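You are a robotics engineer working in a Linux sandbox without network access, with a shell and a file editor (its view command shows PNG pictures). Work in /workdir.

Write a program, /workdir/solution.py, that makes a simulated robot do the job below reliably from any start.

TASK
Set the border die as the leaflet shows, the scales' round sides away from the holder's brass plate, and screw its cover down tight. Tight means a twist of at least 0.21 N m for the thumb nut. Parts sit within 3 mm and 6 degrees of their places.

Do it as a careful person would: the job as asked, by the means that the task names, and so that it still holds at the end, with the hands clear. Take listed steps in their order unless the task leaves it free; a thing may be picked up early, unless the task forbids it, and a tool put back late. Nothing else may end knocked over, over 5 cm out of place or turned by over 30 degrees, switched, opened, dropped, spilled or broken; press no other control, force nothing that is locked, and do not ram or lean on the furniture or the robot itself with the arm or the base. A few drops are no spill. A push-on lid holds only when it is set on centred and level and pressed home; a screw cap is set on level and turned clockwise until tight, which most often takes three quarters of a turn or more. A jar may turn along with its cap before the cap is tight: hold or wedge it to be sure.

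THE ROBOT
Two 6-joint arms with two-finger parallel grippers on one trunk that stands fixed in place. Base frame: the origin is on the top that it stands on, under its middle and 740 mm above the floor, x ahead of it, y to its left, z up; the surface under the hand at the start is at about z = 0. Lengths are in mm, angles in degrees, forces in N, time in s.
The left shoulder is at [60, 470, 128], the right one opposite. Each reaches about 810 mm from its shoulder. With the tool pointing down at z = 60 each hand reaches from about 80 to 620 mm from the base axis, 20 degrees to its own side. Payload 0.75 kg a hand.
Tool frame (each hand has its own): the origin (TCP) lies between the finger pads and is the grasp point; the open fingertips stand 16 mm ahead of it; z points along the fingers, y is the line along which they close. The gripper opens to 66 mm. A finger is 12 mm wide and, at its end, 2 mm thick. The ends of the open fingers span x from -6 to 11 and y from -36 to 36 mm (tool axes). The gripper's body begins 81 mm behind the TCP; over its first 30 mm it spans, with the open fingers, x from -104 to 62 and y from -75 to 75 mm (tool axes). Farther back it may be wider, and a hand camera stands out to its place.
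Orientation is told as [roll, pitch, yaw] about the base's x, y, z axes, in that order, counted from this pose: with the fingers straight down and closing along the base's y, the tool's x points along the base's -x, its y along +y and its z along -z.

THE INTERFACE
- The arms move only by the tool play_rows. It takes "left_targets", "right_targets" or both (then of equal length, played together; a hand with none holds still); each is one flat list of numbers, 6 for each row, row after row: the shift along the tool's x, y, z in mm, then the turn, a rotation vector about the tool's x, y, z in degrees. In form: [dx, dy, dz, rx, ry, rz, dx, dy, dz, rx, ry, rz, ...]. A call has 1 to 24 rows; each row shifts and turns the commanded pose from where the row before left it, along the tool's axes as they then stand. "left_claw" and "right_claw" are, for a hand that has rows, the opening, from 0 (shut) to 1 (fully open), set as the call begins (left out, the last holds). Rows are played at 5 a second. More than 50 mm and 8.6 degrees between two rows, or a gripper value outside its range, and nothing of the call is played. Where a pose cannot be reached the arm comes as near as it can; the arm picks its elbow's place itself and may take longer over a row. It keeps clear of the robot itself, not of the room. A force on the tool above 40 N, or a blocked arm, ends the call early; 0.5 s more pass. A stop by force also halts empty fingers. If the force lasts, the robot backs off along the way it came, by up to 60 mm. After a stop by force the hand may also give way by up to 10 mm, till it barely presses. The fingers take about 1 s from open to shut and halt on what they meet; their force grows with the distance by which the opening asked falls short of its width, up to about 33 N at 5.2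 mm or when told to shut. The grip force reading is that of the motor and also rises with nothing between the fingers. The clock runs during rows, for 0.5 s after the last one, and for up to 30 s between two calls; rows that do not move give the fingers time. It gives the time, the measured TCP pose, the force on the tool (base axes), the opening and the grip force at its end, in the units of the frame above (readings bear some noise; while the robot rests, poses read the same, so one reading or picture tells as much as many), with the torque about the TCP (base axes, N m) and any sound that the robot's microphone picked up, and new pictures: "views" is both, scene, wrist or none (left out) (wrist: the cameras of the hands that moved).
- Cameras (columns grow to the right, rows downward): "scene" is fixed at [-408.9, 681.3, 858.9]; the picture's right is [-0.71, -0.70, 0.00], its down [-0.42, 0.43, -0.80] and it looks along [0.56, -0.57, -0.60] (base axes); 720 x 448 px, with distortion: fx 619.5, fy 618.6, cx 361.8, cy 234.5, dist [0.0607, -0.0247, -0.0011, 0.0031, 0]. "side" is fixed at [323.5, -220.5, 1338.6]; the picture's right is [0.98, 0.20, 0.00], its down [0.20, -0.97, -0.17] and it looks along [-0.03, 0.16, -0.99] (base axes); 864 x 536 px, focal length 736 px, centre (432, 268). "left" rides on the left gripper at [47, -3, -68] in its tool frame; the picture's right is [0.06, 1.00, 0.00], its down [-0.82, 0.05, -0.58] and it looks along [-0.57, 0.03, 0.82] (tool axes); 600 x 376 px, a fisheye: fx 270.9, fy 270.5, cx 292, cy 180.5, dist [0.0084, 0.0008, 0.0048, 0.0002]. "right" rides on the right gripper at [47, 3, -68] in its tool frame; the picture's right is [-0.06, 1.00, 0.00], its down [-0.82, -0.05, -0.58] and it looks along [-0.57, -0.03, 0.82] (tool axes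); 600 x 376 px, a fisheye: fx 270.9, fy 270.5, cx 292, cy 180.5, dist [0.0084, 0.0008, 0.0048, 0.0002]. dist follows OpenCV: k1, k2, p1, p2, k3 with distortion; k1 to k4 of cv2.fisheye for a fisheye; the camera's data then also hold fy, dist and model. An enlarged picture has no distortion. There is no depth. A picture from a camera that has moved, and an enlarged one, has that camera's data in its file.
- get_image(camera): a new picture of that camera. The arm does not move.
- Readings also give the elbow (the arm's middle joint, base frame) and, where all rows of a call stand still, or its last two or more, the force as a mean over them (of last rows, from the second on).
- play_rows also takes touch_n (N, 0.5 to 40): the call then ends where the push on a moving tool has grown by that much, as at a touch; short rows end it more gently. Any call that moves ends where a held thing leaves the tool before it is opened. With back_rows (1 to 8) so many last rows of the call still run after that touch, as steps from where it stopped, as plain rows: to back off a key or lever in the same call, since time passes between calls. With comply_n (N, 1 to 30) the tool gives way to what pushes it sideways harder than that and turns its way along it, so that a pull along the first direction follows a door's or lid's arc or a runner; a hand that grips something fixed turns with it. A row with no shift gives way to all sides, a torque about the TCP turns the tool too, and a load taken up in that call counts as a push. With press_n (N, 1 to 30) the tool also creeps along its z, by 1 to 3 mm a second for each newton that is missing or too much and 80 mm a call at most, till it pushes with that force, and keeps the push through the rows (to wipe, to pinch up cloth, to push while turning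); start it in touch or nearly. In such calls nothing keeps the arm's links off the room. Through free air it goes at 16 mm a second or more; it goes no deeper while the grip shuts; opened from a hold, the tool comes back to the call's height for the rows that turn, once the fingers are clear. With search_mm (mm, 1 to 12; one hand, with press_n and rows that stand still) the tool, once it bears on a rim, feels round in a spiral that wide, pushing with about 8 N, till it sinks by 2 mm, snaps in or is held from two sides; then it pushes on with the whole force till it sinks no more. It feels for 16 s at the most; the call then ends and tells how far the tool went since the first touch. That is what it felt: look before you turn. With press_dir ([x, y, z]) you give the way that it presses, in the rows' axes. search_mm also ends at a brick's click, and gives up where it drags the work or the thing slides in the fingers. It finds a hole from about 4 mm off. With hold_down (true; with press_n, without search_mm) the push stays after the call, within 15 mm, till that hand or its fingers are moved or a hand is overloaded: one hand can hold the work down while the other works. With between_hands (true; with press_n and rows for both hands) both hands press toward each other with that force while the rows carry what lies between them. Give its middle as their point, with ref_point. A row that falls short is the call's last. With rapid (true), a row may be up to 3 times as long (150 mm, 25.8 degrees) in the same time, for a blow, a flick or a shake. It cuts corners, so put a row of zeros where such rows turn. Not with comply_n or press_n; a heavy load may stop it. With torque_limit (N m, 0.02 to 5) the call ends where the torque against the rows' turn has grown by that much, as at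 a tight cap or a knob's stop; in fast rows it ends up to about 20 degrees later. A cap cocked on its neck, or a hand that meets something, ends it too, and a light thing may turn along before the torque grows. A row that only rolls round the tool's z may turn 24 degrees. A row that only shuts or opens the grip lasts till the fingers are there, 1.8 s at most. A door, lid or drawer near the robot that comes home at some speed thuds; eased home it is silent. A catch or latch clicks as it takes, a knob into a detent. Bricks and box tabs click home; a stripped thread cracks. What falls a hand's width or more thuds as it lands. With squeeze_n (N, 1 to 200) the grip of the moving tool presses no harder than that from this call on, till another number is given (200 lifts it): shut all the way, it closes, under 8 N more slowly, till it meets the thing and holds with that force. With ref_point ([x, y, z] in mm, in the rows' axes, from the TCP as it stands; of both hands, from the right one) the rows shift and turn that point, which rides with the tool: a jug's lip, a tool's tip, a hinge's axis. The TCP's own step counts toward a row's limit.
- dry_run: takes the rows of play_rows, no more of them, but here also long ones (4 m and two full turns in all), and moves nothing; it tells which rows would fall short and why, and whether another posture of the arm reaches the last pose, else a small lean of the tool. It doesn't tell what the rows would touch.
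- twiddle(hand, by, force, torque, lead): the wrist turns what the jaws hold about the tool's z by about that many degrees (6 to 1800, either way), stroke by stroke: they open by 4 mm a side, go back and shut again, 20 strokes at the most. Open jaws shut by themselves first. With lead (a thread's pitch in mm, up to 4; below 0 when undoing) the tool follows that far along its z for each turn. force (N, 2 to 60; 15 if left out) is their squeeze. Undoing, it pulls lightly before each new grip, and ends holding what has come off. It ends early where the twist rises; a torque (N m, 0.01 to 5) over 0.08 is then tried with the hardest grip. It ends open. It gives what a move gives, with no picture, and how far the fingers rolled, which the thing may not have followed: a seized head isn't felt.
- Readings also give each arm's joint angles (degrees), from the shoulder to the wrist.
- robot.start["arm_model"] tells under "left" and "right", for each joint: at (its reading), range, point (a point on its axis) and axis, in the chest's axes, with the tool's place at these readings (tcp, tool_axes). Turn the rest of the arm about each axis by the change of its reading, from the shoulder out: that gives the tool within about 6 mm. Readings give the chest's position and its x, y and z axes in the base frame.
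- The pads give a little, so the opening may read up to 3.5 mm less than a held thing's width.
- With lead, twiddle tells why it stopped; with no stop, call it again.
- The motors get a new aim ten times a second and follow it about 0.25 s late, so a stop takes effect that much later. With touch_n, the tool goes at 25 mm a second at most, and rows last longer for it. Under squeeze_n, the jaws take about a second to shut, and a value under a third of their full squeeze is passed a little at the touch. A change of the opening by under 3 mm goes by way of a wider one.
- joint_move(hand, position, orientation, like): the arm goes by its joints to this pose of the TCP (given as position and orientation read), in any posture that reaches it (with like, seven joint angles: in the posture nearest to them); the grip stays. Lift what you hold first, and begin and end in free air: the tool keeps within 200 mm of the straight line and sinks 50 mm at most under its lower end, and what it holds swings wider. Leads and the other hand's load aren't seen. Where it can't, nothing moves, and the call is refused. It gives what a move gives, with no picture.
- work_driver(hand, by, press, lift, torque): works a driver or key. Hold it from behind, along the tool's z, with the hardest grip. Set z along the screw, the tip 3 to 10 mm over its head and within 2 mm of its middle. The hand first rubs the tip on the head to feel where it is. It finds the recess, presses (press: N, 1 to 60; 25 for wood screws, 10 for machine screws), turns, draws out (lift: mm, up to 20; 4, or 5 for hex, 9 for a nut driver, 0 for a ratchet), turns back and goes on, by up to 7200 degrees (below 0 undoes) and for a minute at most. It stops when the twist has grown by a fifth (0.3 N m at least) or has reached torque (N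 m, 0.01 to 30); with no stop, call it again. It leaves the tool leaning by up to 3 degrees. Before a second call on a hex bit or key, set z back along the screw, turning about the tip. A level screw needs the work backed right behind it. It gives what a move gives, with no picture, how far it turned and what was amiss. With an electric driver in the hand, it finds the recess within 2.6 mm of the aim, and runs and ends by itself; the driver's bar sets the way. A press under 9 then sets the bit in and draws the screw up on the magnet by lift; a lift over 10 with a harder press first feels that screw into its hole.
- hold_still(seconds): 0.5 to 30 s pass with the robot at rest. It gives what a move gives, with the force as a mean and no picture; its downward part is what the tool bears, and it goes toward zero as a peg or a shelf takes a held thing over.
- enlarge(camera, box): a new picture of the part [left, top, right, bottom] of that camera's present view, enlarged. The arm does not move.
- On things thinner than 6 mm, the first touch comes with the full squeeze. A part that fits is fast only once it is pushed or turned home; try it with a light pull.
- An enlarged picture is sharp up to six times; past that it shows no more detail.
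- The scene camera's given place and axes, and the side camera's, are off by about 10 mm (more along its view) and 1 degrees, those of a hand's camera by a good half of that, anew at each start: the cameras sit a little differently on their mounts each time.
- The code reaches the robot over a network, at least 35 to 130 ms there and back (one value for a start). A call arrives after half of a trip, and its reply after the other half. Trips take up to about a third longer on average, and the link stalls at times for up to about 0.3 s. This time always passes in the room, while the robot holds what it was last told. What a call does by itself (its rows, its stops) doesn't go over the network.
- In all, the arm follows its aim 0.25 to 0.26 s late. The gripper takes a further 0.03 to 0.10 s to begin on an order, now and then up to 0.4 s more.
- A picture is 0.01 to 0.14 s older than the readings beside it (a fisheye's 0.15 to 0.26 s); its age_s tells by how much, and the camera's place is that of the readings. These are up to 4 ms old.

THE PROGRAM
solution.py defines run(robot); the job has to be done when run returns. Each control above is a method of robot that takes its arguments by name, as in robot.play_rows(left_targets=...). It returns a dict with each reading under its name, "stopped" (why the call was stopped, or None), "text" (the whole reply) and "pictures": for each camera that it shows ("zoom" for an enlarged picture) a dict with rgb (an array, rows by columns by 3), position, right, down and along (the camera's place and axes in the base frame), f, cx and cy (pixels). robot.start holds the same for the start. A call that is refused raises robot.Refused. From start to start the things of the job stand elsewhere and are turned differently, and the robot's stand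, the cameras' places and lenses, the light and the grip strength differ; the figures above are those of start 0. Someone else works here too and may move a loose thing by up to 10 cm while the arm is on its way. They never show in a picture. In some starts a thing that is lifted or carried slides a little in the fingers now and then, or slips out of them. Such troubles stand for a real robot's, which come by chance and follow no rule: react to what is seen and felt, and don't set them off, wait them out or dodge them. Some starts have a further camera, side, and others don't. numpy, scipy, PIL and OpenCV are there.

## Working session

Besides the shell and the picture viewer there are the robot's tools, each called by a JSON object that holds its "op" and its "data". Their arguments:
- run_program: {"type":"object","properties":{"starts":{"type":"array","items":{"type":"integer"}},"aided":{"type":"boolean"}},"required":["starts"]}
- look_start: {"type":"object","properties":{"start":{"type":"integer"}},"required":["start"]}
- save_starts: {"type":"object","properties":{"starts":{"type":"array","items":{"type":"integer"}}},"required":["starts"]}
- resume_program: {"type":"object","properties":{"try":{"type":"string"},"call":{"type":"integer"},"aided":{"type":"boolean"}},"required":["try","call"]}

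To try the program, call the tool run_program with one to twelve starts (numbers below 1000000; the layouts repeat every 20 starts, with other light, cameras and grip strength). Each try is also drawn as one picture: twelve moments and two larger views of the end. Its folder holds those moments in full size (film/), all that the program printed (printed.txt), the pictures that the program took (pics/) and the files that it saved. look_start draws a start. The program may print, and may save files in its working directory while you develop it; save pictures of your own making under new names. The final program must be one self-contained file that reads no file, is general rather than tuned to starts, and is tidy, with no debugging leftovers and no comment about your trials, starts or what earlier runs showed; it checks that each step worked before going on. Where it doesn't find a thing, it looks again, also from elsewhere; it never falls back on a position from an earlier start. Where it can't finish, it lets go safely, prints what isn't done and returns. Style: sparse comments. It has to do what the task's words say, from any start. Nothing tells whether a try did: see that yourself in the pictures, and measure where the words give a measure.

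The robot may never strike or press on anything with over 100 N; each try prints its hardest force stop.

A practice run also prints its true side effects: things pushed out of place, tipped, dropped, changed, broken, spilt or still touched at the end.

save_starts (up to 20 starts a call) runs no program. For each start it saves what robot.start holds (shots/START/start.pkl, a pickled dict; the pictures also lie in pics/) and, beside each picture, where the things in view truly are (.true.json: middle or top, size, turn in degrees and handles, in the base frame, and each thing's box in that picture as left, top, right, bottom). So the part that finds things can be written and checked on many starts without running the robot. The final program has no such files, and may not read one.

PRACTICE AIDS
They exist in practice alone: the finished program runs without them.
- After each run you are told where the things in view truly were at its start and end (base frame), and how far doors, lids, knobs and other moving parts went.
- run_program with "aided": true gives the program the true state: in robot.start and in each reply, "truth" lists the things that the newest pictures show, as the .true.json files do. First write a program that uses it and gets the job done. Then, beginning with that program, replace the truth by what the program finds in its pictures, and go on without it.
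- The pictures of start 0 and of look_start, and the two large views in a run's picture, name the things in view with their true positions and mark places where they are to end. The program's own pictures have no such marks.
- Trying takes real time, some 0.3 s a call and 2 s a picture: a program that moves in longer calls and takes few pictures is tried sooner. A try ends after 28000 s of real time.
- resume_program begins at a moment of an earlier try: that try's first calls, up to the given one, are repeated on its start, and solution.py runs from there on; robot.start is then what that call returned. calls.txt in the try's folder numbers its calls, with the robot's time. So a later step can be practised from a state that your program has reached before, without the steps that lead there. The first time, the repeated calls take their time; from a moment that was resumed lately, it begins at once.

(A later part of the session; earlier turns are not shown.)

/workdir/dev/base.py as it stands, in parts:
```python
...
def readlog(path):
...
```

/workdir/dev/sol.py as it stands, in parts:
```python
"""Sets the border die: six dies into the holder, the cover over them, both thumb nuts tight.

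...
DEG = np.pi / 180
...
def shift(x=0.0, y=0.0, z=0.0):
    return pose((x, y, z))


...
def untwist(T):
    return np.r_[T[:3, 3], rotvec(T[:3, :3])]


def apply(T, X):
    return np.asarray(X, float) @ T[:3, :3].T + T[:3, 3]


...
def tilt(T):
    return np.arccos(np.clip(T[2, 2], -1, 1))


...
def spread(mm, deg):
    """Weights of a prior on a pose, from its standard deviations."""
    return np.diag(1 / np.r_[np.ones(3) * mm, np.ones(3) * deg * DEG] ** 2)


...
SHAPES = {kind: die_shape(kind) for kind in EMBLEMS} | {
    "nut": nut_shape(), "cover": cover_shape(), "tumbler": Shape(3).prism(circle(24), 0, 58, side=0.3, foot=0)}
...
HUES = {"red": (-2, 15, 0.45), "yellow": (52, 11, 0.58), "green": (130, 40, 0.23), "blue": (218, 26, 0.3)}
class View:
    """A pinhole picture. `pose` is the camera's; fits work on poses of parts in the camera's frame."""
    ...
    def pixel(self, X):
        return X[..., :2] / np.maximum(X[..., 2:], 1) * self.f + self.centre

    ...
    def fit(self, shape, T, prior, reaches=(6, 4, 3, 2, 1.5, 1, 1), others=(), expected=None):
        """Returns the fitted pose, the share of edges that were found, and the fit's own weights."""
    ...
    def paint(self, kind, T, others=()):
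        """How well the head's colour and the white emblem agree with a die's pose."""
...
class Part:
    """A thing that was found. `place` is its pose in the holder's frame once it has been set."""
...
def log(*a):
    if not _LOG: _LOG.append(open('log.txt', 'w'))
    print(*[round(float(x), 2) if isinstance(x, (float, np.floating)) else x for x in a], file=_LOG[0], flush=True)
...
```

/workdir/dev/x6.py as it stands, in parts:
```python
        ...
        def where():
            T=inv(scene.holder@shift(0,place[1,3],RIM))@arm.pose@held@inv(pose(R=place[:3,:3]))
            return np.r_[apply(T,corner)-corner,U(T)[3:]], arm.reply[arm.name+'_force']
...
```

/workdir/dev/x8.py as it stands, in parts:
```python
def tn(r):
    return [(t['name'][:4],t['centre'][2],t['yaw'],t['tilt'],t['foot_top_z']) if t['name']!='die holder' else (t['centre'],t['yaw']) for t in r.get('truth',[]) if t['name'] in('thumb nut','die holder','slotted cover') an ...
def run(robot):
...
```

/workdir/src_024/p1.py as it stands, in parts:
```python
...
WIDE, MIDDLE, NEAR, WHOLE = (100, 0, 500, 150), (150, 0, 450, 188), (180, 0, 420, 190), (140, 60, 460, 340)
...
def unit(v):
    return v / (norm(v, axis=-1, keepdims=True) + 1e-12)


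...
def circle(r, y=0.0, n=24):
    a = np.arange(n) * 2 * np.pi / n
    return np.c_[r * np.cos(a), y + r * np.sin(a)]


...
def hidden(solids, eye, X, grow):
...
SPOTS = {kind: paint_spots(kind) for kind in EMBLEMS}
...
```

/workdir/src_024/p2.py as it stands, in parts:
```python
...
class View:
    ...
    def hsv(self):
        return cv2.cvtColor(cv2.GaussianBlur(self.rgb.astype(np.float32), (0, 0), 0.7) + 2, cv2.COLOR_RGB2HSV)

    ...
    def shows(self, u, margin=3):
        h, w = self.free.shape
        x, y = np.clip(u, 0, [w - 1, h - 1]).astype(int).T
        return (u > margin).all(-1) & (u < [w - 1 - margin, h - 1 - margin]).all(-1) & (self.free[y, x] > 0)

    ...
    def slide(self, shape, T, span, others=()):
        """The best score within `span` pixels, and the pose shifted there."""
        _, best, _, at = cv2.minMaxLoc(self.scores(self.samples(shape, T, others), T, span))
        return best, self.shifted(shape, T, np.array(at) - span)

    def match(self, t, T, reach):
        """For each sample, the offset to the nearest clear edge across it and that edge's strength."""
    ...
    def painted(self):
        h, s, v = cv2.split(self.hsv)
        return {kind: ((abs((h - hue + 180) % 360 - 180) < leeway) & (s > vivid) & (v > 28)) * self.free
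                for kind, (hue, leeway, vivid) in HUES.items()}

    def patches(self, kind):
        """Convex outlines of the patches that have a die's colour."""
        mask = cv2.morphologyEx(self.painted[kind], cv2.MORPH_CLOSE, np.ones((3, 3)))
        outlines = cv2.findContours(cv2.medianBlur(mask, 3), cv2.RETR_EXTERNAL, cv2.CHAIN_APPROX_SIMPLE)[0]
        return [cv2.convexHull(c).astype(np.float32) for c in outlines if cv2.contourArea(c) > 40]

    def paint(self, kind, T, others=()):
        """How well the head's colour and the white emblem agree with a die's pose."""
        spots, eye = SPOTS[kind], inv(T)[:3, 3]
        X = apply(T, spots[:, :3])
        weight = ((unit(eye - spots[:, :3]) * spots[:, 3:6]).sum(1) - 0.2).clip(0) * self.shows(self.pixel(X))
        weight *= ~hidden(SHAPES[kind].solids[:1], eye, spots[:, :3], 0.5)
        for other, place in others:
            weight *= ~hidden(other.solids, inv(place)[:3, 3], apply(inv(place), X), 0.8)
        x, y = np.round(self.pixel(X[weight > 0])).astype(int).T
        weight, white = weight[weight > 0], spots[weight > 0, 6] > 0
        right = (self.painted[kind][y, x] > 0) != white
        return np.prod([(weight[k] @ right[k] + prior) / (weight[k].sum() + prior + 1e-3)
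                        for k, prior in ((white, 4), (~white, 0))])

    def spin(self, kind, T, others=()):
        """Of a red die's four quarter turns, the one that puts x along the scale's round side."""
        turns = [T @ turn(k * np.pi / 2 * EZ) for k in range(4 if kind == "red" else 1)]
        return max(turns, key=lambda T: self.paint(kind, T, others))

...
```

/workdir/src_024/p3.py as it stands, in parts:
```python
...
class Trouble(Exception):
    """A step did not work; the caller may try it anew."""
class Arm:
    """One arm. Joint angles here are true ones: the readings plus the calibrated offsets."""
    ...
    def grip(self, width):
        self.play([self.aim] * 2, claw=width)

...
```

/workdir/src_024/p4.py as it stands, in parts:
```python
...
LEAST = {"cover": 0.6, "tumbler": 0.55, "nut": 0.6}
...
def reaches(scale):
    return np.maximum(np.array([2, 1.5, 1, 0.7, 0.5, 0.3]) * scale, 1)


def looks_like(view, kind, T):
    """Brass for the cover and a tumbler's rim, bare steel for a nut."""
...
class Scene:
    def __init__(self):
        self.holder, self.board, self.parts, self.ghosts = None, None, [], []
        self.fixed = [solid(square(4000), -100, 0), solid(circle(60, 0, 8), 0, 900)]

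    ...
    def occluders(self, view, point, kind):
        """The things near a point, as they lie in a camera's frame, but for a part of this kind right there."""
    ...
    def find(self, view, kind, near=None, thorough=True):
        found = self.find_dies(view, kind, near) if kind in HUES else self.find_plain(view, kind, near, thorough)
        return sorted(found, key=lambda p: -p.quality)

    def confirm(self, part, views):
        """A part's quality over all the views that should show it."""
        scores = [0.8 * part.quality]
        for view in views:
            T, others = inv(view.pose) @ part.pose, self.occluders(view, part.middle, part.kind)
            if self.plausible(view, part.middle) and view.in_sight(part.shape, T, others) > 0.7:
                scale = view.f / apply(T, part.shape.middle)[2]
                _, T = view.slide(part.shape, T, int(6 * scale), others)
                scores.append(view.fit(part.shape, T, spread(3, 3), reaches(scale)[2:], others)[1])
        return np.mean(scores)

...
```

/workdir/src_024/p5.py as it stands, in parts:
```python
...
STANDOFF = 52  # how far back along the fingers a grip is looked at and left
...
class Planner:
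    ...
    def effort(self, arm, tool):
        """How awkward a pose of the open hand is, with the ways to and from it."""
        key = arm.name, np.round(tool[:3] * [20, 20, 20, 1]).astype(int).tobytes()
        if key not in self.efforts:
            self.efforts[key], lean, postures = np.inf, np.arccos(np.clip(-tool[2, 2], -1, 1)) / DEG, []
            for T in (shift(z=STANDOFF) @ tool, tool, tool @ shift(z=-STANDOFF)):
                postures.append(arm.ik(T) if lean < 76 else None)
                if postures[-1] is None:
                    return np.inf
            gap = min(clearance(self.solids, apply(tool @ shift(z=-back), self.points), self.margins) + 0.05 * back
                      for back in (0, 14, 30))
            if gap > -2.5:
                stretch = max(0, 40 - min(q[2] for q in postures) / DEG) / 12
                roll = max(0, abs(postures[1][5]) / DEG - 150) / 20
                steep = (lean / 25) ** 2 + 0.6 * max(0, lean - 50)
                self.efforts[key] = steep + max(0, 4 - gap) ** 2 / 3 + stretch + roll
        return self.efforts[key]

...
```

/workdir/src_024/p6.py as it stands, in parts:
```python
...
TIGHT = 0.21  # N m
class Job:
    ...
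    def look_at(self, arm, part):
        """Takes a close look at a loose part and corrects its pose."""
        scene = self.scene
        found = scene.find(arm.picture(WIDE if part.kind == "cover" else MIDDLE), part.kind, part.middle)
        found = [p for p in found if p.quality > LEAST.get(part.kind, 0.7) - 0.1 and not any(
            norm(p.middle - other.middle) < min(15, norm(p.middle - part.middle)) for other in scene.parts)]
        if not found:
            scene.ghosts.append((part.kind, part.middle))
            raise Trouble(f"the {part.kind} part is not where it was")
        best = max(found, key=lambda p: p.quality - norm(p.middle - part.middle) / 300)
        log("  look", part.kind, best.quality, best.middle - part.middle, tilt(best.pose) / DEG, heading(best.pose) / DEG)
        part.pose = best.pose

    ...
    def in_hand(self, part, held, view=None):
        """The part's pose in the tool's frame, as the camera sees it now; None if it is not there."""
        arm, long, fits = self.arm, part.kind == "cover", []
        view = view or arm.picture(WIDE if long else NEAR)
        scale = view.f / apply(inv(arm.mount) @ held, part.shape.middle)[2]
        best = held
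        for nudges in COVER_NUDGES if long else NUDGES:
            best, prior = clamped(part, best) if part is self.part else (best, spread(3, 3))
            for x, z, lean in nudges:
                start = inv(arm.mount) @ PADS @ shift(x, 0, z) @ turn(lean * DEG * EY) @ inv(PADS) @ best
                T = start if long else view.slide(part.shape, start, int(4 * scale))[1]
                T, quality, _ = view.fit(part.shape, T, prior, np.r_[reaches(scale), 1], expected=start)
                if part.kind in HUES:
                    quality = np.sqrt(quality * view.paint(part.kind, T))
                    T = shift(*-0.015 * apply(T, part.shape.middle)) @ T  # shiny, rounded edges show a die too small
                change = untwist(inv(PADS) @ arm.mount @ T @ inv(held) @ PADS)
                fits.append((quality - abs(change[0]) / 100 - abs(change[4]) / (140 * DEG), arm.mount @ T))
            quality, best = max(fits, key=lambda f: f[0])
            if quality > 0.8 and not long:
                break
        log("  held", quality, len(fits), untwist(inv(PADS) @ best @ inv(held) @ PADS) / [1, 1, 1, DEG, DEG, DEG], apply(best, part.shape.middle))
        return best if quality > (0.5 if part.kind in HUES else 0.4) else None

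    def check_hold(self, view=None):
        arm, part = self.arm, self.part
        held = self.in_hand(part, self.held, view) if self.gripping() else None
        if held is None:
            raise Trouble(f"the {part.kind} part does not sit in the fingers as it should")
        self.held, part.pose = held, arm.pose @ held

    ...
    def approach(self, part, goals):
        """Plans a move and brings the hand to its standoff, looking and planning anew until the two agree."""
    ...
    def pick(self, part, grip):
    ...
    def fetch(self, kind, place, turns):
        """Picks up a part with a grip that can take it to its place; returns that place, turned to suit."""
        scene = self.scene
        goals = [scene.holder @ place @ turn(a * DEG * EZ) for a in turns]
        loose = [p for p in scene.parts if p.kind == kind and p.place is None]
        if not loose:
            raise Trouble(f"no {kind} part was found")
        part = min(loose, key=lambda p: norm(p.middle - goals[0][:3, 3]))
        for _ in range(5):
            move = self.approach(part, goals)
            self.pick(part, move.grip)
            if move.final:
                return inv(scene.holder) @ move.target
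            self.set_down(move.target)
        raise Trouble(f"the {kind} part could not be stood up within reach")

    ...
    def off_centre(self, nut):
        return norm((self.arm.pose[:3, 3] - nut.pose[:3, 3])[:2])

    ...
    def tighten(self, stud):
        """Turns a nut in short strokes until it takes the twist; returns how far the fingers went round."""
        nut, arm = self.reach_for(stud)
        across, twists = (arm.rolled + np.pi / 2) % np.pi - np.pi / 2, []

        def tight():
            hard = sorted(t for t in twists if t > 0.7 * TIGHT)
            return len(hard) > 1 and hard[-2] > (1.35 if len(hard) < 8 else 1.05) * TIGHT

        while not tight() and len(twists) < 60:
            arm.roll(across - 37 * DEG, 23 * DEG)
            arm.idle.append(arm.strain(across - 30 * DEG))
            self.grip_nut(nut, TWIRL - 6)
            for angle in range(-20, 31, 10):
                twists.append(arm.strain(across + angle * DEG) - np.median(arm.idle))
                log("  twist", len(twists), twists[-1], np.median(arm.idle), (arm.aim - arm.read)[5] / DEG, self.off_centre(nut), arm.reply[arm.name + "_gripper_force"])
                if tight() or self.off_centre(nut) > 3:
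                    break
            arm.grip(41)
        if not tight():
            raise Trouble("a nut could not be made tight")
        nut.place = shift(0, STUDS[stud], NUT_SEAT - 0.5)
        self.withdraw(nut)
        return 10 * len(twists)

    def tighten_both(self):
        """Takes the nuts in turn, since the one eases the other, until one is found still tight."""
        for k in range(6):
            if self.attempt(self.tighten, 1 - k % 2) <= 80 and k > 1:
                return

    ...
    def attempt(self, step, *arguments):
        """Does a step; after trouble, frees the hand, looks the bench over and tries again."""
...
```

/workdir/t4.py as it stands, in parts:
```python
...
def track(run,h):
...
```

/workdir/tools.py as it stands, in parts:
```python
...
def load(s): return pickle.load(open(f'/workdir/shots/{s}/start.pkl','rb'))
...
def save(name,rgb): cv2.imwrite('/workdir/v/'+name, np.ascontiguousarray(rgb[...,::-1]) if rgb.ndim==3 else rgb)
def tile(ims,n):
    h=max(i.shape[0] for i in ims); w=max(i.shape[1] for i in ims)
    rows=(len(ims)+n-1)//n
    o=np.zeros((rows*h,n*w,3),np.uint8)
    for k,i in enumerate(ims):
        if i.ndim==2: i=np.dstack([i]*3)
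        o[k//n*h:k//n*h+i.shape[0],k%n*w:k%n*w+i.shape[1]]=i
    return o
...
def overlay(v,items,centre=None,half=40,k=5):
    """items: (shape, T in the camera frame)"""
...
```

View /workdir/v/s.png

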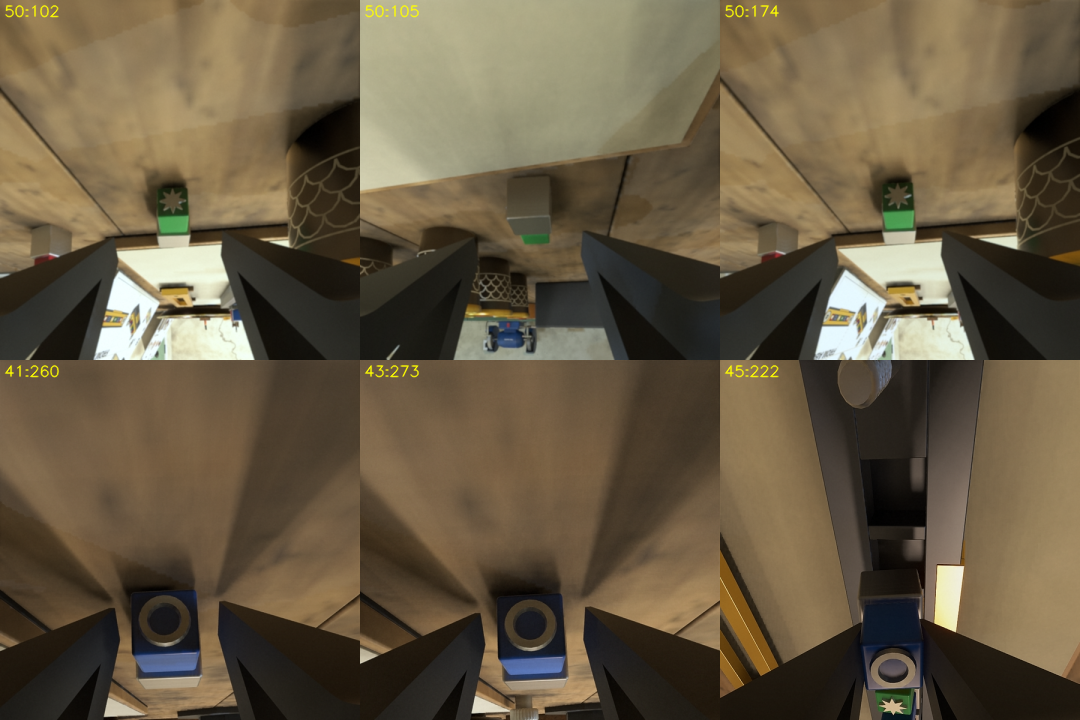

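```bash
cd /workdir && cat tools.py | head -40; cat > replay.py <<'E'
"""replay.py SRC RUN... : replays runs with the code they ran, and records the inputs of the seeing steps"""
import sys, os, copy; from tools import *
src=sys.argv[1]
code=''.join(open(f).read() for f in sorted(glob.glob(src+'/p?.py')))
def pack(v): return dict(rgb=cv2.imencode('.png',v.rgb,[cv2.IMWRITE_PNG_COMPRESSION,1])[1],f=v.f,centre=v.centre,pose=v.pose,free=np.packbits(v.free))
def state(sc): return dict(holder=sc.holder,board=sc.board,fixed=list(sc.fixed),ghosts=list(sc.ghosts),parts=[(p.kind,p.pose,p.place) for p in sc.parts])
for run in sys.argv[2:]:
    run=glob.glob('runs/'+run+'*')[0]; L=readlog(run); rec=[]
    g=dict(__name__='m',log=lambda *a:None,keep=lambda *a:None,vdump=lambda v:None,checkpoint=lambda *a:None,Log=lambda r:r,print=lambda *a:None)
    exec(code,g)
    class R:
        class Refused(Exception): pass
        start=L[0][2]; n=0; truth=None
        def __getattr__(s,nm):
            def f(**kw):
                s.n+=1; assert L[s.n][0]==nm,(s.n,nm); s.truth=L[s.n][2].get('truth',s.truth); return L[s.n][2]
            return f
    r=R(); Job,Arm,Scene=g['Job'],g['Arm'],g['Scene']; last={}
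    pic=Arm.picture
    def picture(s,*a,**k):
        v=pic(s,*a,**k); v.n=r.n; v.truth=r.truth; last['v']=v; return v
    Arm.picture=picture
    ih=Job.in_hand
    def in_hand(s,part,held,view=None):
        h0=held.copy(); out=ih(s,part,held,view); v=view or last['v']
        rec.append(dict(what='hand',n=v.n,view=pack(v),kind=part.kind,held=h0,gripped=part is s.part,mount=s.arm.mount,tool=s.arm.pose,out=out,truth=v.truth,scene=state(s.scene))); return out
    Job.in_hand=in_hand
    la=Job.look_at
    def look_at(s,arm,part):
        d=dict(what='look',kind=part.kind,before=part.pose,scene=state(s.scene),index=s.scene.parts.index(part),out=None); rec.append(d)
        try: la(s,arm,part); d['out']=part.pose
        finally: v=last['v']; d.update(n=v.n,view=pack(v),truth=v.truth)
    Job.look_at=look_at
    mf=Scene.misfit
    def misfit(s,v,part):
        out=mf(s,v,part); rec.append(dict(what='sits',n=v.n,view=pack(v),kind=part.kind,index=s.parts.index(part),scene=state(s),out=out,truth=v.truth)); return out
    Scene.misfit=misfit
    ts=Scene.take_stock
    def take_stock(s,views):
        d=dict(what='stock',n=r.n,views=[pack(v) for v in views],scene=state(s),truth=[t for v in views for t in v.truth or []])
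        out=ts(s,views); d['after']=state(s)
        if sum(x['what']=='stock' for x in rec)<4: rec.append(d)
        return out
    Scene.take_stock=take_stock
    try: g['run'](r)
    except Exception as e: print('replay ended',repr(e))
    print(run,r.n,len(L)-1,len(rec),flush=True); pickle.dump(rec,open(run+'/rec.pkl','wb'))
E
(OMP_NUM_THREADS=1 python3 replay.py src_024 024_start4{0,1,2,3,5,6} & OMP_NUM_THREADS=1 python3 replay.py src_024 024_start{47,48,49,50,51,52}; wait); df -h /workdir | tail -1; du -sh runs
```

```text
import pickle, json, glob, numpy as np, cv2
def load(s): return pickle.load(open(f'/workdir/shots/{s}/start.pkl','rb'))
def truth(s):
    out=[]
    for f in sorted(glob.glob(f'/workdir/shots/{s}/pics/*.true.json')):
        for t in json.load(open(f))['things']:
            if not any(o['name']==t['name'] and o['centre']==t['centre'] for o in out): out.append(t)
    return out
def save(name,rgb): cv2.imwrite('/workdir/v/'+name, np.ascontiguousarray(rgb[...,::-1]) if rgb.ndim==3 else rgb)
def tile(ims,n):
    h=max(i.shape[0] for i in ims); w=max(i.shape[1] for i in ims)
    rows=(len(ims)+n-1)//n
    o=np.zeros((rows*h,n*w,3),np.uint8)
    for k,i in enumerate(ims):
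        if i.ndim==2: i=np.dstack([i]*3)
        o[k//n*h:k//n*h+i.shape[0],k%n*w:k%n*w+i.shape[1]]=i
    return o
import sys; sys.path.insert(0,'/workdir/dev')
from base import readlog
def pics(run):
    return [(i,c,p) for i,(n,kw,r) in enumerate(readlog(run)) for c,p in r.get('pictures',{}).items()]
def lab(im,t):
    im=im.copy(); cv2.putText(im,str(t),(4,16),0,.5,(255,255,0),1,cv2.LINE_AA); return im
def overlay(v,items,centre=None,half=40,k=5):
    """items: (shape, T in the camera frame)"""
    im=v.rgb
    if centre is None: x0=y0=0; im=cv2.resize(im,None,fx=k,fy=k,interpolation=cv2.INTER_CUBIC)
    else:
        x0,y0=(np.array(centre)-half).astype(int); M=np.array([[1,0,-x0],[0,1,-y0]],float)
        im=cv2.resize(cv2.warpAffine(im,M,(2*half,2*half)),None,fx=k,fy=k,interpolation=cv2.INTER_CUBIC)
    for S,T in items:
        t=v.samples(S,T); u=v.pixel(t[:,:3]@T[:3,:3].T+T[:3,3])
        for p in (u-[x0,y0]+.5)*k: cv2.circle(im,(int(p[0]),int(p[1])),1,(0,255,255),-1)
    return im
runs/024_start47 430 430 68
runs/024_start40 524 524 76
runs/024_start48 499 499 73
runs/024_start49 483 483 67
runs/024_start41 375 375 53
runs/024_start42 275 275 30
runs/024_start50 471 471 26
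runs/024_start51 489 489 73
runs/024_start43 429 429 66
Still running in the background as job /tmp/bash_jobs.1000/1b5dd9112b9c (pid 6190).
```

```bash
cd /workdir && tail -5 /tmp/bash_jobs.1000/1b5dd9112b9c/stdout; cat > ev.py <<'E'
import sys; from tools import *
import sol; from sol import *
LOGS=[]
sol.log=lambda *a: LOGS.append(a)
NAME={'red':'red scale die','blue':'blue ring die','green':'green star die','yellow':'yellow diamond die','nut':'thumb nut','cover':'slotted cover','tumbler':'tumbler'}
def unpack(d):
    rgb=cv2.imdecode(d['rgb'],1); return View(rgb,d['f'],d['centre'],d['pose'],np.unpackbits(d['free'])[:rgb.shape[0]*rgb.shape[1]].reshape(rgb.shape[:2]))
def scene_of(d):
    s=Scene(); s.holder,s.board,s.fixed,s.ghosts=d['holder'],d['board'],list(d['fixed']),list(d['ghosts'])
    for k,T,pl in d['parts']:
        p=Part(k,T,1); p.pose,p.place=T,pl; s.parts.append(p)
    return s
def recs(what,pat='0*'):
    for f in sorted(glob.glob('runs/'+pat+'/rec.pkl')):
        for r in pickle.load(open(f,'rb')):
            if r['what']==what: r['id']=f.split('/')[1].replace('_start','/')+':%d'%r['n']; yield r
def true_of(r,kind,point):
    ts=[t for t in r['truth'] or [] if t['name']==NAME[kind]]
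    return min(ts,key=lambda t:norm(t['centre']-point)) if ts else None
class A: pass
def job_of(r,v):
    j=Job.__new__(Job); j.scene=scene_of(r['scene']); j.arm=A(); j.arm.picture=lambda *a,**k:v; j.part=None
    j.arm.mount=r.get('mount'); j.arm.pose=r.get('tool'); return j
def deg(T): return untwist(T)/[1,1,1,DEG,DEG,DEG]
E
cat > t41.py <<'E'
from ev import *
rows=[]
for r in recs('hand'):
    v=unpack(r['view']); k=r['kind']; S=SHAPES[k]
    if k not in HUES: continue
    H=r['out'] if r['out'] is not None else r['held']
    T=shift(*0.015*apply(inv(r['mount'])@H,S.middle))@inv(r['mount'])@H
    T,q,_=v.fit(S,T,spread(1,1),(2,1,1)); p=v.paint(k,T)
    t=true_of(r,k,apply(r['tool']@H,S.middle))
    rows.append((np.sqrt(q*p),q,p,r['id'],k,r['gripped'],apply(r['tool']@H,S.middle)-t['centre'] if t else None,tilt(r['tool']@H)/DEG-t['tilt'] if t else 0,overlay(v,[(S,T)],v.pixel(apply(T,S.middle)),110,1)))
rows.sort(key=lambda r:r[0])
print(len(rows),np.percentile([r[0] for r in rows],[5,10,25,50,75]))
for k in HUES: print(k,np.percentile([r[1] for r in rows if r[4]==k],[0,10,50]),np.percentile([r[2] for r in rows if r[4]==k],[0,10,50]))
E=np.array([np.r_[r[6],r[7]] for r in rows if r[6] is not None and r[0]>.5]); print(E.mean(0),E.std(0),abs(E).max(0))
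seen=[]; show=[]
for r in rows:
    key=(r[3][:6],round(r[1],1),round(r[2],1))
    if key not in seen and len(show)<20: seen.append(key); show.append(r); print('%.2f %.2f %.2f'%r[:3],*r[3:8])
save('s.png',tile([lab(r[8],r[3][4:]) for r in show],5))
E
python3 t41.py
```

```text
runs/024_start52 570 570 93
runs/024_start45 585 585 89
runs/024_start46 567 567 86
/dev/vda        252G  4.7G   77G   6% /
3.1G	runs
303 [0.4  0.63 0.78 0.85 0.88]
red [0.59 0.7  0.8 ] [0.5  0.93 1.  ]
yellow [0.65 0.67 0.76] [0.86 0.98 1.  ]
green [0.46 0.68 0.78] [0.46 0.82 0.99]
blue [0.37 0.6  0.69] [0.   0.21 0.96]
[-0.44 -0.17  0.68  0.91] [2.82 2.17 1.17 2.99] [ 6.97  7.55  7.   19.61]
0.00 0.72 0.00 024/42:118 blue False [-0.57  2.02 -0.16] -0.3098513680033079
0.00 0.76 0.00 024/42:236 blue False [-0.76  2.39 -0.22] -0.2916623590432863
0.00 0.64 0.00 024/42:273 blue False [-0.39  3.28 -0.51] -0.02269041966430052
0.26 0.39 0.17 024/43:273 blue False [ 1.48  0.14 -0.51] -0.8058527359386005
0.30 0.69 0.13 024/41:316 blue False [ 0.97  0.4  -0.53] -0.7529009411803855
0.35 0.70 0.17 024/41:344 blue False [ 1.19  0.35 -0.65] -0.840547107378697
0.35 0.64 0.19 024/41:260 blue False [ 1.06  0.24 -0.66] -0.8465065544392019
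0.38 0.56 0.26 024/45:222 blue True [-2.99 -2.43  0.9 ] -0.6578492565685945
0.39 0.86 0.17 024/43:333 blue False [ 1.35 -1.88  0.33] -0.8343286289178451
0.40 0.75 0.21 024/43:427 blue False [ 1.62 -0.33 -0.5 ] -0.8624470423665969
0.47 0.41 0.53 024/46:215 blue True [-0.96  3.94 -2.88] -26.168631909303635
0.49 0.53 0.46 024/41:247 blue True [ 0.69 -1.22  3.56] 2.3219871092509266
0.50 0.92 0.27 024/43:398 blue False [ 1.48 -1.59  0.29] -0.4707279702999614
0.55 0.67 0.45 024/46:249 blue False [ 1.05  5.26 -0.97] 1.1788634380024512
0.56 0.88 0.36 024/43:396 blue False [ 1.48 -1.59  0.29] -0.6325255965632834
0.57 0.63 0.51 024/45:202 blue True [-3.62 -2.58  0.76] 0.5196230273042488
0.58 0.74 0.46 024/43:148 green True [ 0.14 -1.14 -0.87] -0.5627322699485973
0.58 0.55 0.62 024/43:261 blue True [ 0.89 -1.34  3.4 ] 2.4861905273561575
0.59 0.67 0.52 024/49:168 blue True [-0.97  1.23 -0.66] -0.5811645244861305
0.60 0.68 0.54 024/45:225 blue True [-2.8  -0.6   0.21] -0.461784070646828
```

View /workdir/v/s.png

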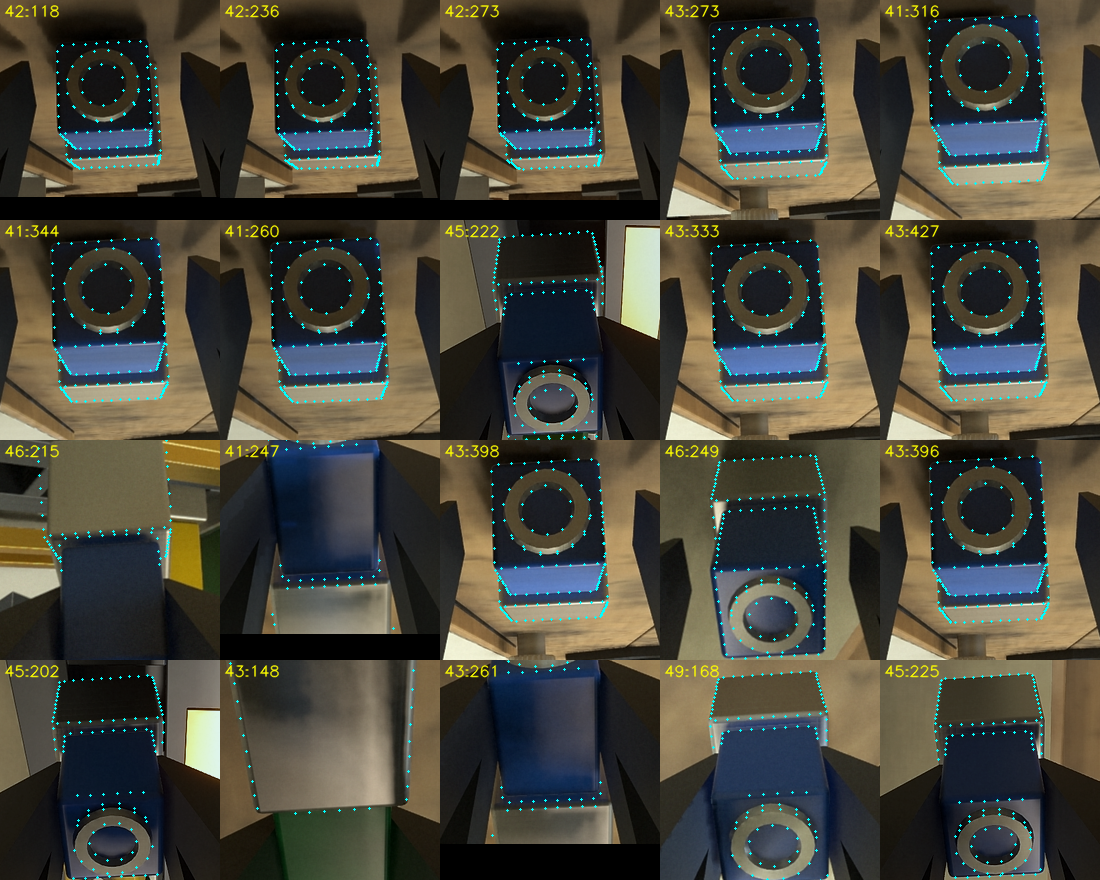

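```bash
cd /workdir && cat > t42.py <<'E'
from ev import *
D={k:[[],[]] for k in HUES}; bg=[]
for r in recs('hand'):
    v=unpack(r['view']); k=r['kind']; S=SHAPES[k]
    if k not in HUES: continue
    H=r['out'] if r['out'] is not None else r['held']
    T=shift(*0.015*apply(inv(r['mount'])@H,S.middle))@inv(r['mount'])@H
    T,q,_=v.fit(S,T,spread(1,1),(2,1,1))
    if q<.6: continue
    spots,eye=SPOTS[k],inv(T)[:3,3]; X=apply(T,spots[:,:3])
    w=((unit(eye-spots[:,:3])*spots[:,3:6]).sum(1)-.2).clip(0)*v.shows(v.pixel(X))*~hidden(S.solids[:1],eye,spots[:,:3],.5)
    x,y=np.round(v.pixel(X[w>0])).astype(int).T; wh=spots[w>0,6]>0
    D[k][0].append(v.hsv[y,x][~wh]); D[k][1].append(v.hsv[y,x][wh])
    bg.append(v.hsv[:250:25,::25].reshape(-1,3))
def plot(P,col,im,mode):
    for h,s,v in P[::max(1,len(P)//6000)]:
        cv2.circle(im,(int((h+30)%360*1.5),int(200-200*s) if mode==0 else int(200-min(v,200))),0,col,-1)
ims=[]; bg=np.concatenate(bg)
for k in HUES:
    for mode in (0,1):
        im=np.zeros((202,542,3),np.uint8); im[::20]=35; im[:,::45]=35
        plot(bg,(90,90,90),im,mode); plot(np.concatenate(D[k][1]),(255,255,0),im,mode); plot(np.concatenate(D[k][0]),(0,255,255),im,mode); ims.append(lab(im,k+' hue(-30..330) vs '+['sat','val 0..200'][mode]))
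save('s.png',tile(ims,2))
E
python3 t42.py
```

```text
(no output)
```

View /workdir/v/s.png

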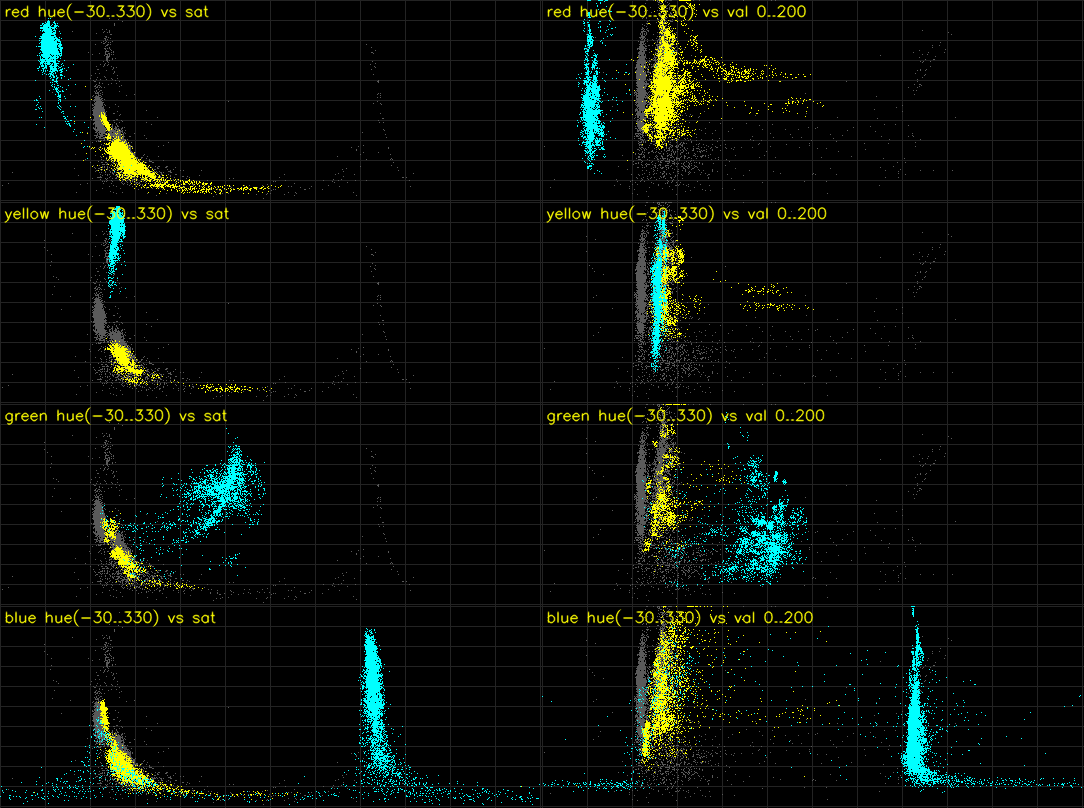

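```bash
cd /workdir && for s in 51 40 45 46 47 48 49 52; do echo "start $s: $(grep '^  twist' runs/024_start$s/log.txt | awk '{ if($2==1) printf " || (idle %s) ",$4; if ($3>0.12) printf "%d:%s ", $2, $3*100}' | cut -c1-420)"; done; grep -h "SITS" runs/024*/log.txt | awk '{print $2,$3}' | sort -k2 -n | head -12 | tr '\n' ';'; echo; grep -h "stroke" runs/024*/log.txt | tr -d '[],' | awk '{d=sqrt($3*$3+$4*$4); if(d>m)m=d; if($5<z)z=$5; if($5>Z)Z=$5} END{print m,z,Z}';  grep -h "^  twist" runs/024*/log.txt | awk '$6>2.5' | wc -l
```

```text
start 51:  || (idle 0.08) 21:13 23:21 24:25 25:29 26:21 27:24 28:36  || (idle 0.07) 11:14 12:18 14:15 15:15 16:19 17:21 18:17 19:25 20:27  || (idle 0.07) 1:21 2:21 3:13 4:37 5:30 
start 40:  || (idle 0.09) 25:13 26:20 27:14 28:21 29:20 30:13 31:17 32:14 33:29 34:21 35:19 36:14 37:34  || (idle 0.09) 6:13 7:18 9:17 10:22 11:25 12:31 14:24 16:28 17:26  || (idle 0.07) 1:26 3:38 4:22 5:36 
start 45:  || (idle 0.09) 22:22 23:32 24:46  || (idle 0.08) 12:15 13:18 14:17 15:14 16:17 17:18 18:26 19:28 20:31 21:22  || (idle 0.05) 1:35 2:35 
start 46:  || (idle 0.01) 22:20 23:37 24:29  || (idle 0.07) 13:16 14:17 15:23 16:22 17:23 18:28 19:23 20:28  || (idle 0.07) 1:36 2:19 3:33 
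start 47:  || (idle 0.1) 25:18 26:23 27:43 28:37  || (idle 0.11) 3:14 4:18 5:17 6:21 7:28 8:23 9:32 10:34  || (idle 0.08) 1:25 2:29 3:27 4:46 
start 48:  || (idle 0.1) 22:22 23:20 24:17 25:18 26:42 27:33  || (idle 0.09) 7:14 11:15 12:20 13:20 14:22 15:24 16:23 17:25 18:29  || (idle 0.04) 1:36 2:35 
start 49:  || (idle 0.05) 22:17 23:32 24:44  || (idle 0.11) 10:14 12:13 13:16 15:14 16:20 17:21 18:21 19:22 20:26 21:35 22:24  || (idle 0.09) 1:24 2:34 3:33 
start 52:  || (idle 0.06) 25:16 27:29 28:32  || (idle 0.07) 1:13 2:17 3:21 4:21 5:25 6:25 7:32 8:20 9:31  || (idle 0.06) 1:21 2:39 3:35 
nut 0.0;nut 0.0;nut 0.0;nut 0.0;nut 0.0;nut 0.0;nut 0.0;nut 0.0;blue 0.65;blue 0.66;blue 0.69;blue 0.7;
1.73217 -3.01 0.08
6
```

```bash
cd /workdir && cat > t43.py <<'E'
import sys,re; from tools import *
for run in sorted(glob.glob('runs/'+sys.argv[1]+'*')):
    lines=open(run+'/log.txt').read().split('\n')
    if not any('twist' in l for l in lines): continue
    T={}; 
    with open(run+'/log.pkl','rb') as f:
        i=0
        while True:
            try: nm,kw,r=pickle.load(f)
            except EOFError: break
            if 'truth' in r: T[i]={int(t['centre'][1]<(-20 if r is None else np.mean([u['centre'][1] for u in r['truth'] if u['name'].endswith('die')] or [0]))):t['yaw'] for t in r['truth'] if t['name']=='thumb nut'}
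            i+=1
    yaw={}; out=[]; n=0; pend=[]; k=0
    for l in lines:
        m=re.match(r'  \[pic (\d+)',l)
        if m:
            if n: pend.append((1-k%2,yaw.get(1-k%2),n)); k+=1; n=0
            now=T.get(int(m.group(1)),{}); yaw.update(now)
            for p in list(pend):
                if p[0] in now: out.append('nut%d rolled %d turned %d'%(p[0],10*p[2],(p[1]-now[p[0]]+20)%360-20)); pend.remove(p)
        if l.startswith('  twist'): n+=1
    print(run[5:],'; '.join(out))
E
python3 t43.py 024
```

```text
024_start40 nut1 rolled 370 turned 271; nut0 rolled 170 turned 102; nut1 rolled 50 turned 0
024_start45 nut1 rolled 240 turned 229; nut0 rolled 210 turned 198; nut1 rolled 20 turned 0
024_start46 nut1 rolled 240 turned 226; nut0 rolled 200 turned 191; nut1 rolled 30 turned 0
024_start47 nut1 rolled 280 turned 271; nut0 rolled 100 turned 82; nut1 rolled 40 turned 0
024_start48 nut1 rolled 270 turned 230; nut0 rolled 180 turned 177; nut1 rolled 20 turned 0
024_start49 nut1 rolled 240 turned 230; nut0 rolled 220 turned 202; nut1 rolled 30 turned 0
024_start51 nut1 rolled 280 turned 228; nut0 rolled 200 turned 188; nut1 rolled 50 turned 0
024_start52 nut1 rolled 280 turned 265; nut0 rolled 90 turned 74; nut1 rolled 30 turned 0
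```

```bash
cd /workdir && python3 - <<'E'
s=open('src/p2.py').read()
s=s.replace('''    def patches(self, kind):''','''    def tinted(self, kind, x, y):
        """How well pixels fit a die's paint, which may be washed out by glare or lie in deep shadow."""
        (hue, leeway, vivid), (h, s, v) = HUES[kind], self.hsv[y, x].T
        faint = (abs((h - hue + 180) % 360 - 180) < 1.4 * leeway) & (s > vivid - 0.2)
        return np.max([self.painted[kind][y, x], 0.8 * faint, 0.7 * (v < 30) * (kind in ("blue", "green"))], axis=0)

    def patches(self, kind):''')
s=s.replace('''        right = (self.painted[kind][y, x] > 0) != white
        return np.prod([(weight[k] @ right[k] + prior) / (weight[k].sum() + prior + 1e-3)
                        for k, prior in ((white, 4), (~white, 0))])''','''        right = np.where(white, self.painted[kind][y, x] == 0, self.tinted(kind, x, y))
        return np.prod([(weight[k] @ right[k] + share * prior) / (weight[k].sum() + prior)
                        for k, prior, share in ((white, 4, 1), (~white, 0.5, 0.6))])''')
open('src/p2.py','w').write(s)

s=open('src/p4.py').read()
s=s.replace('''    def confirm(self, part, views):''','''    def track(self, view, part):
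        """The part, fitted near the pose that it is thought to have."""
        kind, shape, T = part.kind, part.shape, inv(view.pose) @ part.pose
        others, scale = self.occluders(view, part.middle, kind), view.f / apply(T, shape.middle)[2]
        fits = []
        for span in (3, 10):
            fit, quality, _ = view.fit(shape, view.slide(shape, T, int(span * scale), others)[1], spread(3, [3, 3, 6]),
                                       reaches(scale), others)
            if kind in HUES:
                turned = view.spin(kind, fit, others)
                fit = turned if view.paint(kind, turned, others) > view.paint(kind, fit, others) + 0.1 else fit
                quality = np.sqrt(quality * view.paint(kind, fit, others)) + 0.03
            fits.append(Part(kind, view.pose @ fit, quality * (kind in HUES or looks_like(view, kind, fit))))
        return max(fits, key=lambda p: p.quality)

    def confirm(self, part, views):''')
s=s.replace("self.holder, self.board, self.parts, self.ghosts = None, None, [], []","""self.holder, self.board, self.parts = None, None, []
        self.ghosts, self.shunned = [], []  # sightings that proved false, and tool poses from which a pick failed""")
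open('src/p4.py','w').write(s)

s=open('src/p6.py').read()
s=s.replace('''        found = scene.find(arm.picture(WIDE if part.kind == "cover" else MIDDLE), part.kind, part.middle)
''','''        view = arm.picture(WIDE if part.kind == "cover" else MIDDLE)
        found = [scene.track(view, part), *scene.find(view, part.kind, part.middle)]
''')
s=s.replace('''            scene.ghosts.append((part.kind, part.middle))
''','''            scene.shunned.append(arm.pose @ shift(z=STANDOFF))
            scene.ghosts += [(part.kind, part.middle)] * int(part.quality < LEAST.get(part.kind, 0.7) + 0.12)
''')
s=s.replace('''            if held is None:
                raise Trouble(f"the {part.kind} part is not between the fingers")
''','''            if held is None:
                break
''')
s=s.replace('''            move = self.approach(part, goals)
            self.pick(part, move.grip)
''','''            move = self.approach(part, goals)
            scene.shunned.append(part.pose @ move.grip.pose)
            self.pick(part, move.grip)
            scene.shunned.pop()
''')
s=s.replace("(0.5 if part.kind in HUES else 0.4)","(0.45 if part.kind in HUES else 0.4)")
s=s.replace('''            hard = sorted(t for t in twists if t > 0.7 * TIGHT)
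            return len(hard) > 1 and hard[-2] > (1.35 if len(hard) < 8 else 1.05) * TIGHT
''','''            """The readings are noisy, and they stop rising once the fingers slip."""
            hard = sorted(t for t in twists if t > 0.7 * TIGHT)
            return len(hard) > 3 and hard[-4] > (1.3 if len(hard) < 16 else 1.05) * TIGHT
''')
s=s.replace("if tight() or self.off_centre(nut) > 3:","if tight() or self.off_centre(nut) > 2.5:")
s=s.replace("while not tight() and len(twists) < 60:","while not tight() and len(twists) < 80:")
s=s.replace("1 - k % 2) <= 80 and k > 1","1 - k % 2) <= 160 and k > 1").replace("for k in range(6):\n            if self.attempt(self.tighten","for k in range(4):\n            if self.attempt(self.tighten")
open('src/p6.py','w').write(s)

s=open('src/p5.py').read()
s=s.replace('''                self.efforts[key] = steep + max(0, 4 - gap) ** 2 / 3 + stretch + roll
''','''                failed = sum(norm(untwist(inv(tool) @ T) * [1, 1, 1, 60, 60, 60]) < 25 for T in self.scene.shunned)
                self.efforts[key] = steep + max(0, 4 - gap) ** 2 / 3 + stretch + roll + 5 * failed
''')
open('src/p5.py','w').write(s)
E
./build.sh; cat > t44.py <<'E'
from ev import *
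import time
bad=0; rows=[]
for r in recs('look',sys.argv[1] if len(sys.argv)>1 else '0*'):
    v=unpack(r['view']); j=job_of(r,v); j.scene.shunned=[]; j.arm.pose=np.eye(4); p=j.scene.parts[r['index']]; k=r['kind']
    tr=j.scene.track(v,p); m0=p.middle
    try: LOGS.clear(); j.look_at(j.arm,p); q=LOGS[-1][2]
    except Trouble: q=0
    t=true_of(r,k,m0)
    e=p.middle-t['centre'] if t else np.zeros(3)*np.nan
    de=tilt(p.pose)/DEG-t['tilt'] if t else np.nan
    old=None if r['out'] is None else apply(r['out'],p.shape.middle)
    rows.append((k,q,tr.quality,e,de))
    if q<.72 and k in HUES or q<.6 or not norm(e)<7 or abs(de)>4 or old is None or norm(old-p.middle)>3: print(r['id'],k,'%.2f track %.2f'%(q,tr.quality),e,'%.1f'%de,'was',m0-t['centre'] if t else None,'old',None if old is None else old-p.middle)
for k in NAME:
    R=[r for r in rows if r[0]==k]
    if R: print(k,len(R),np.percentile([r[1] for r in R],[0,10,50]),np.percentile([r[2] for r in R],[0,10,50]),np.nanmean([r[3] for r in R],0),np.nanstd([r[3] for r in R],0))
E
python3 t44.py
```

```text
024/42:106 blue 0.91 track 0.91 [-0.21  0.11  1.09] -0.7 was [-0.85 -0.01  3.58] old [  1.45 -12.74  -0.51]
024/42:260 blue 0.92 track 0.92 [-0.58  0.31  0.28] -0.5 was [-1.1   2.05 -0.82] old [  1.26 -13.83   0.15]
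024/43:160 green 0.90 track 0.86 [ 0.52 -1.12  4.63] 15.2 was [ 0.21 -0.5  -1.05] old [0. 0. 0.]
024/43:163 green 0.85 track 0.84 [-0.02 -2.07  3.56] 17.5 was [ 0.52 -1.12  4.63] old [0. 0. 0.]
024/45:120 blue 0.99 track 0.99 [-2.75 -1.57  1.46] 0.0 was [-3.62  0.5   0.17] old [-2.89 -0.62 -9.08]
024/46:109 blue 0.98 track 0.96 [-0.47  7.    0.46] 0.0 was [0.09 6.54 1.02] old [0. 0. 0.]
024/46:201 blue 0.79 track 0.08 [2.64 3.13 4.01] 17.8 was [-19.09  26.37   0.71] old [0. 0. 0.]
024/46:293 red 0.98 track 0.96 [ 3.1   7.56 -1.59] 0.0 was [3.68 8.49 0.9 ] old [0. 0. 0.]
024/46:317 cover 0.92 track 0.92 [ 0.56  7.73 -0.11] 0.0 was [ 0.83  7.7  -1.14] old [-0.02  0.05  0.05]
024/46:337 nut 0.86 track 0.86 [-4.06  6.85  0.14] 0.0 was [-3.46  7.7  -0.48] old [-0.05 -0.05  0.24]
024/48:259 nut 0.59 track 0.59 [-1.82  0.31  0.99] 0.0 was [-0.81  0.37  0.25] old [-0.1  -0.01  0.26]
024/50:102 green 0.92 track 0.92 [-2.01  1.62 -1.49] -0.3 was [-0.74  1.58  0.28] old [ -2.51 -11.76  -1.56]
024/50:105 green 0.00 track 0.08 [ -4.52 -10.14  -3.05] 1.6 was [ -4.52 -10.14  -3.05] old None
024/50:174 green 0.91 track 0.91 [-2.14  1.78 -1.34] 0.1 was [-0.41  2.71  0.54] old [ -0.12 -11.99  -2.  ]
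024/50:178 green 0.00 track 0.08 [ -2.26 -10.22  -3.34] 1.1 was [ -2.26 -10.22  -3.34] old None
024/50:247 green 0.91 track 0.91 [-1.88  2.   -1.38] -0.0 was [-1.23  2.87  0.49] old [ -0.11 -14.89  -1.26]
024/50:251 green 0.00 track 0.08 [ -1.99 -12.89  -2.65] -0.1 was [ -1.99 -12.89  -2.65] old None
024/50:320 green 0.90 track 0.90 [-1.92  1.74 -1.28] 0.0 was [-1.05  2.78  0.41] old [ -0.13 -16.36  -1.21]
024/50:324 green 0.00 track 0.28 [ -2.05 -14.62  -2.49] -1.3 was [ -2.05 -14.62  -2.49] old None
024/50:393 green 0.92 track 0.92 [-2.09  2.15 -1.37] -0.2 was [-1.18  2.74  0.79] old [ -0.16 -14.44  -1.48]
024/50:397 green 0.00 track 0.28 [ -2.24 -12.29  -2.86] -0.3 was [ -2.24 -12.29  -2.86] old None
024/50:466 green 0.89 track 0.89 [-1.99  1.89 -1.37] -0.3 was [-1.54  2.7   0.56] old [ -0.13 -14.28  -1.46]
024/50:470 green 0.00 track 0.08 [ -2.12 -12.39  -2.83] -0.4 was [ -2.12 -12.39  -2.83] old None
red 25 [0.91 0.95 0.98] [0.88 0.92 0.95] [-0.55  0.29 -0.24] [2.96 2.36 0.87]
blue 56 [0.79 0.9  0.94] [0.06 0.84 0.93] [0.07 0.34 0.11] [2.17 1.99 0.99]
green 37 [0.   0.   0.92] [0.08 0.2  0.91] [-0.5  -1.98 -0.64] [2.42 4.71 1.61]
yellow 10 [0.94 0.97 0.98] [0.92 0.92 0.96] [-0.56 -0.14  0.21] [3.11 1.49 0.63]
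nut 16 [0.59 0.64 0.75] [0.59 0.64 0.75] [-1.   -0.02  0.61] [3.29 2.52 0.98]
cover 9 [0.82 0.85 0.92] [0.82 0.82 0.91] [-0.74  0.19 -0.05] [3.02 2.93 0.45]
```

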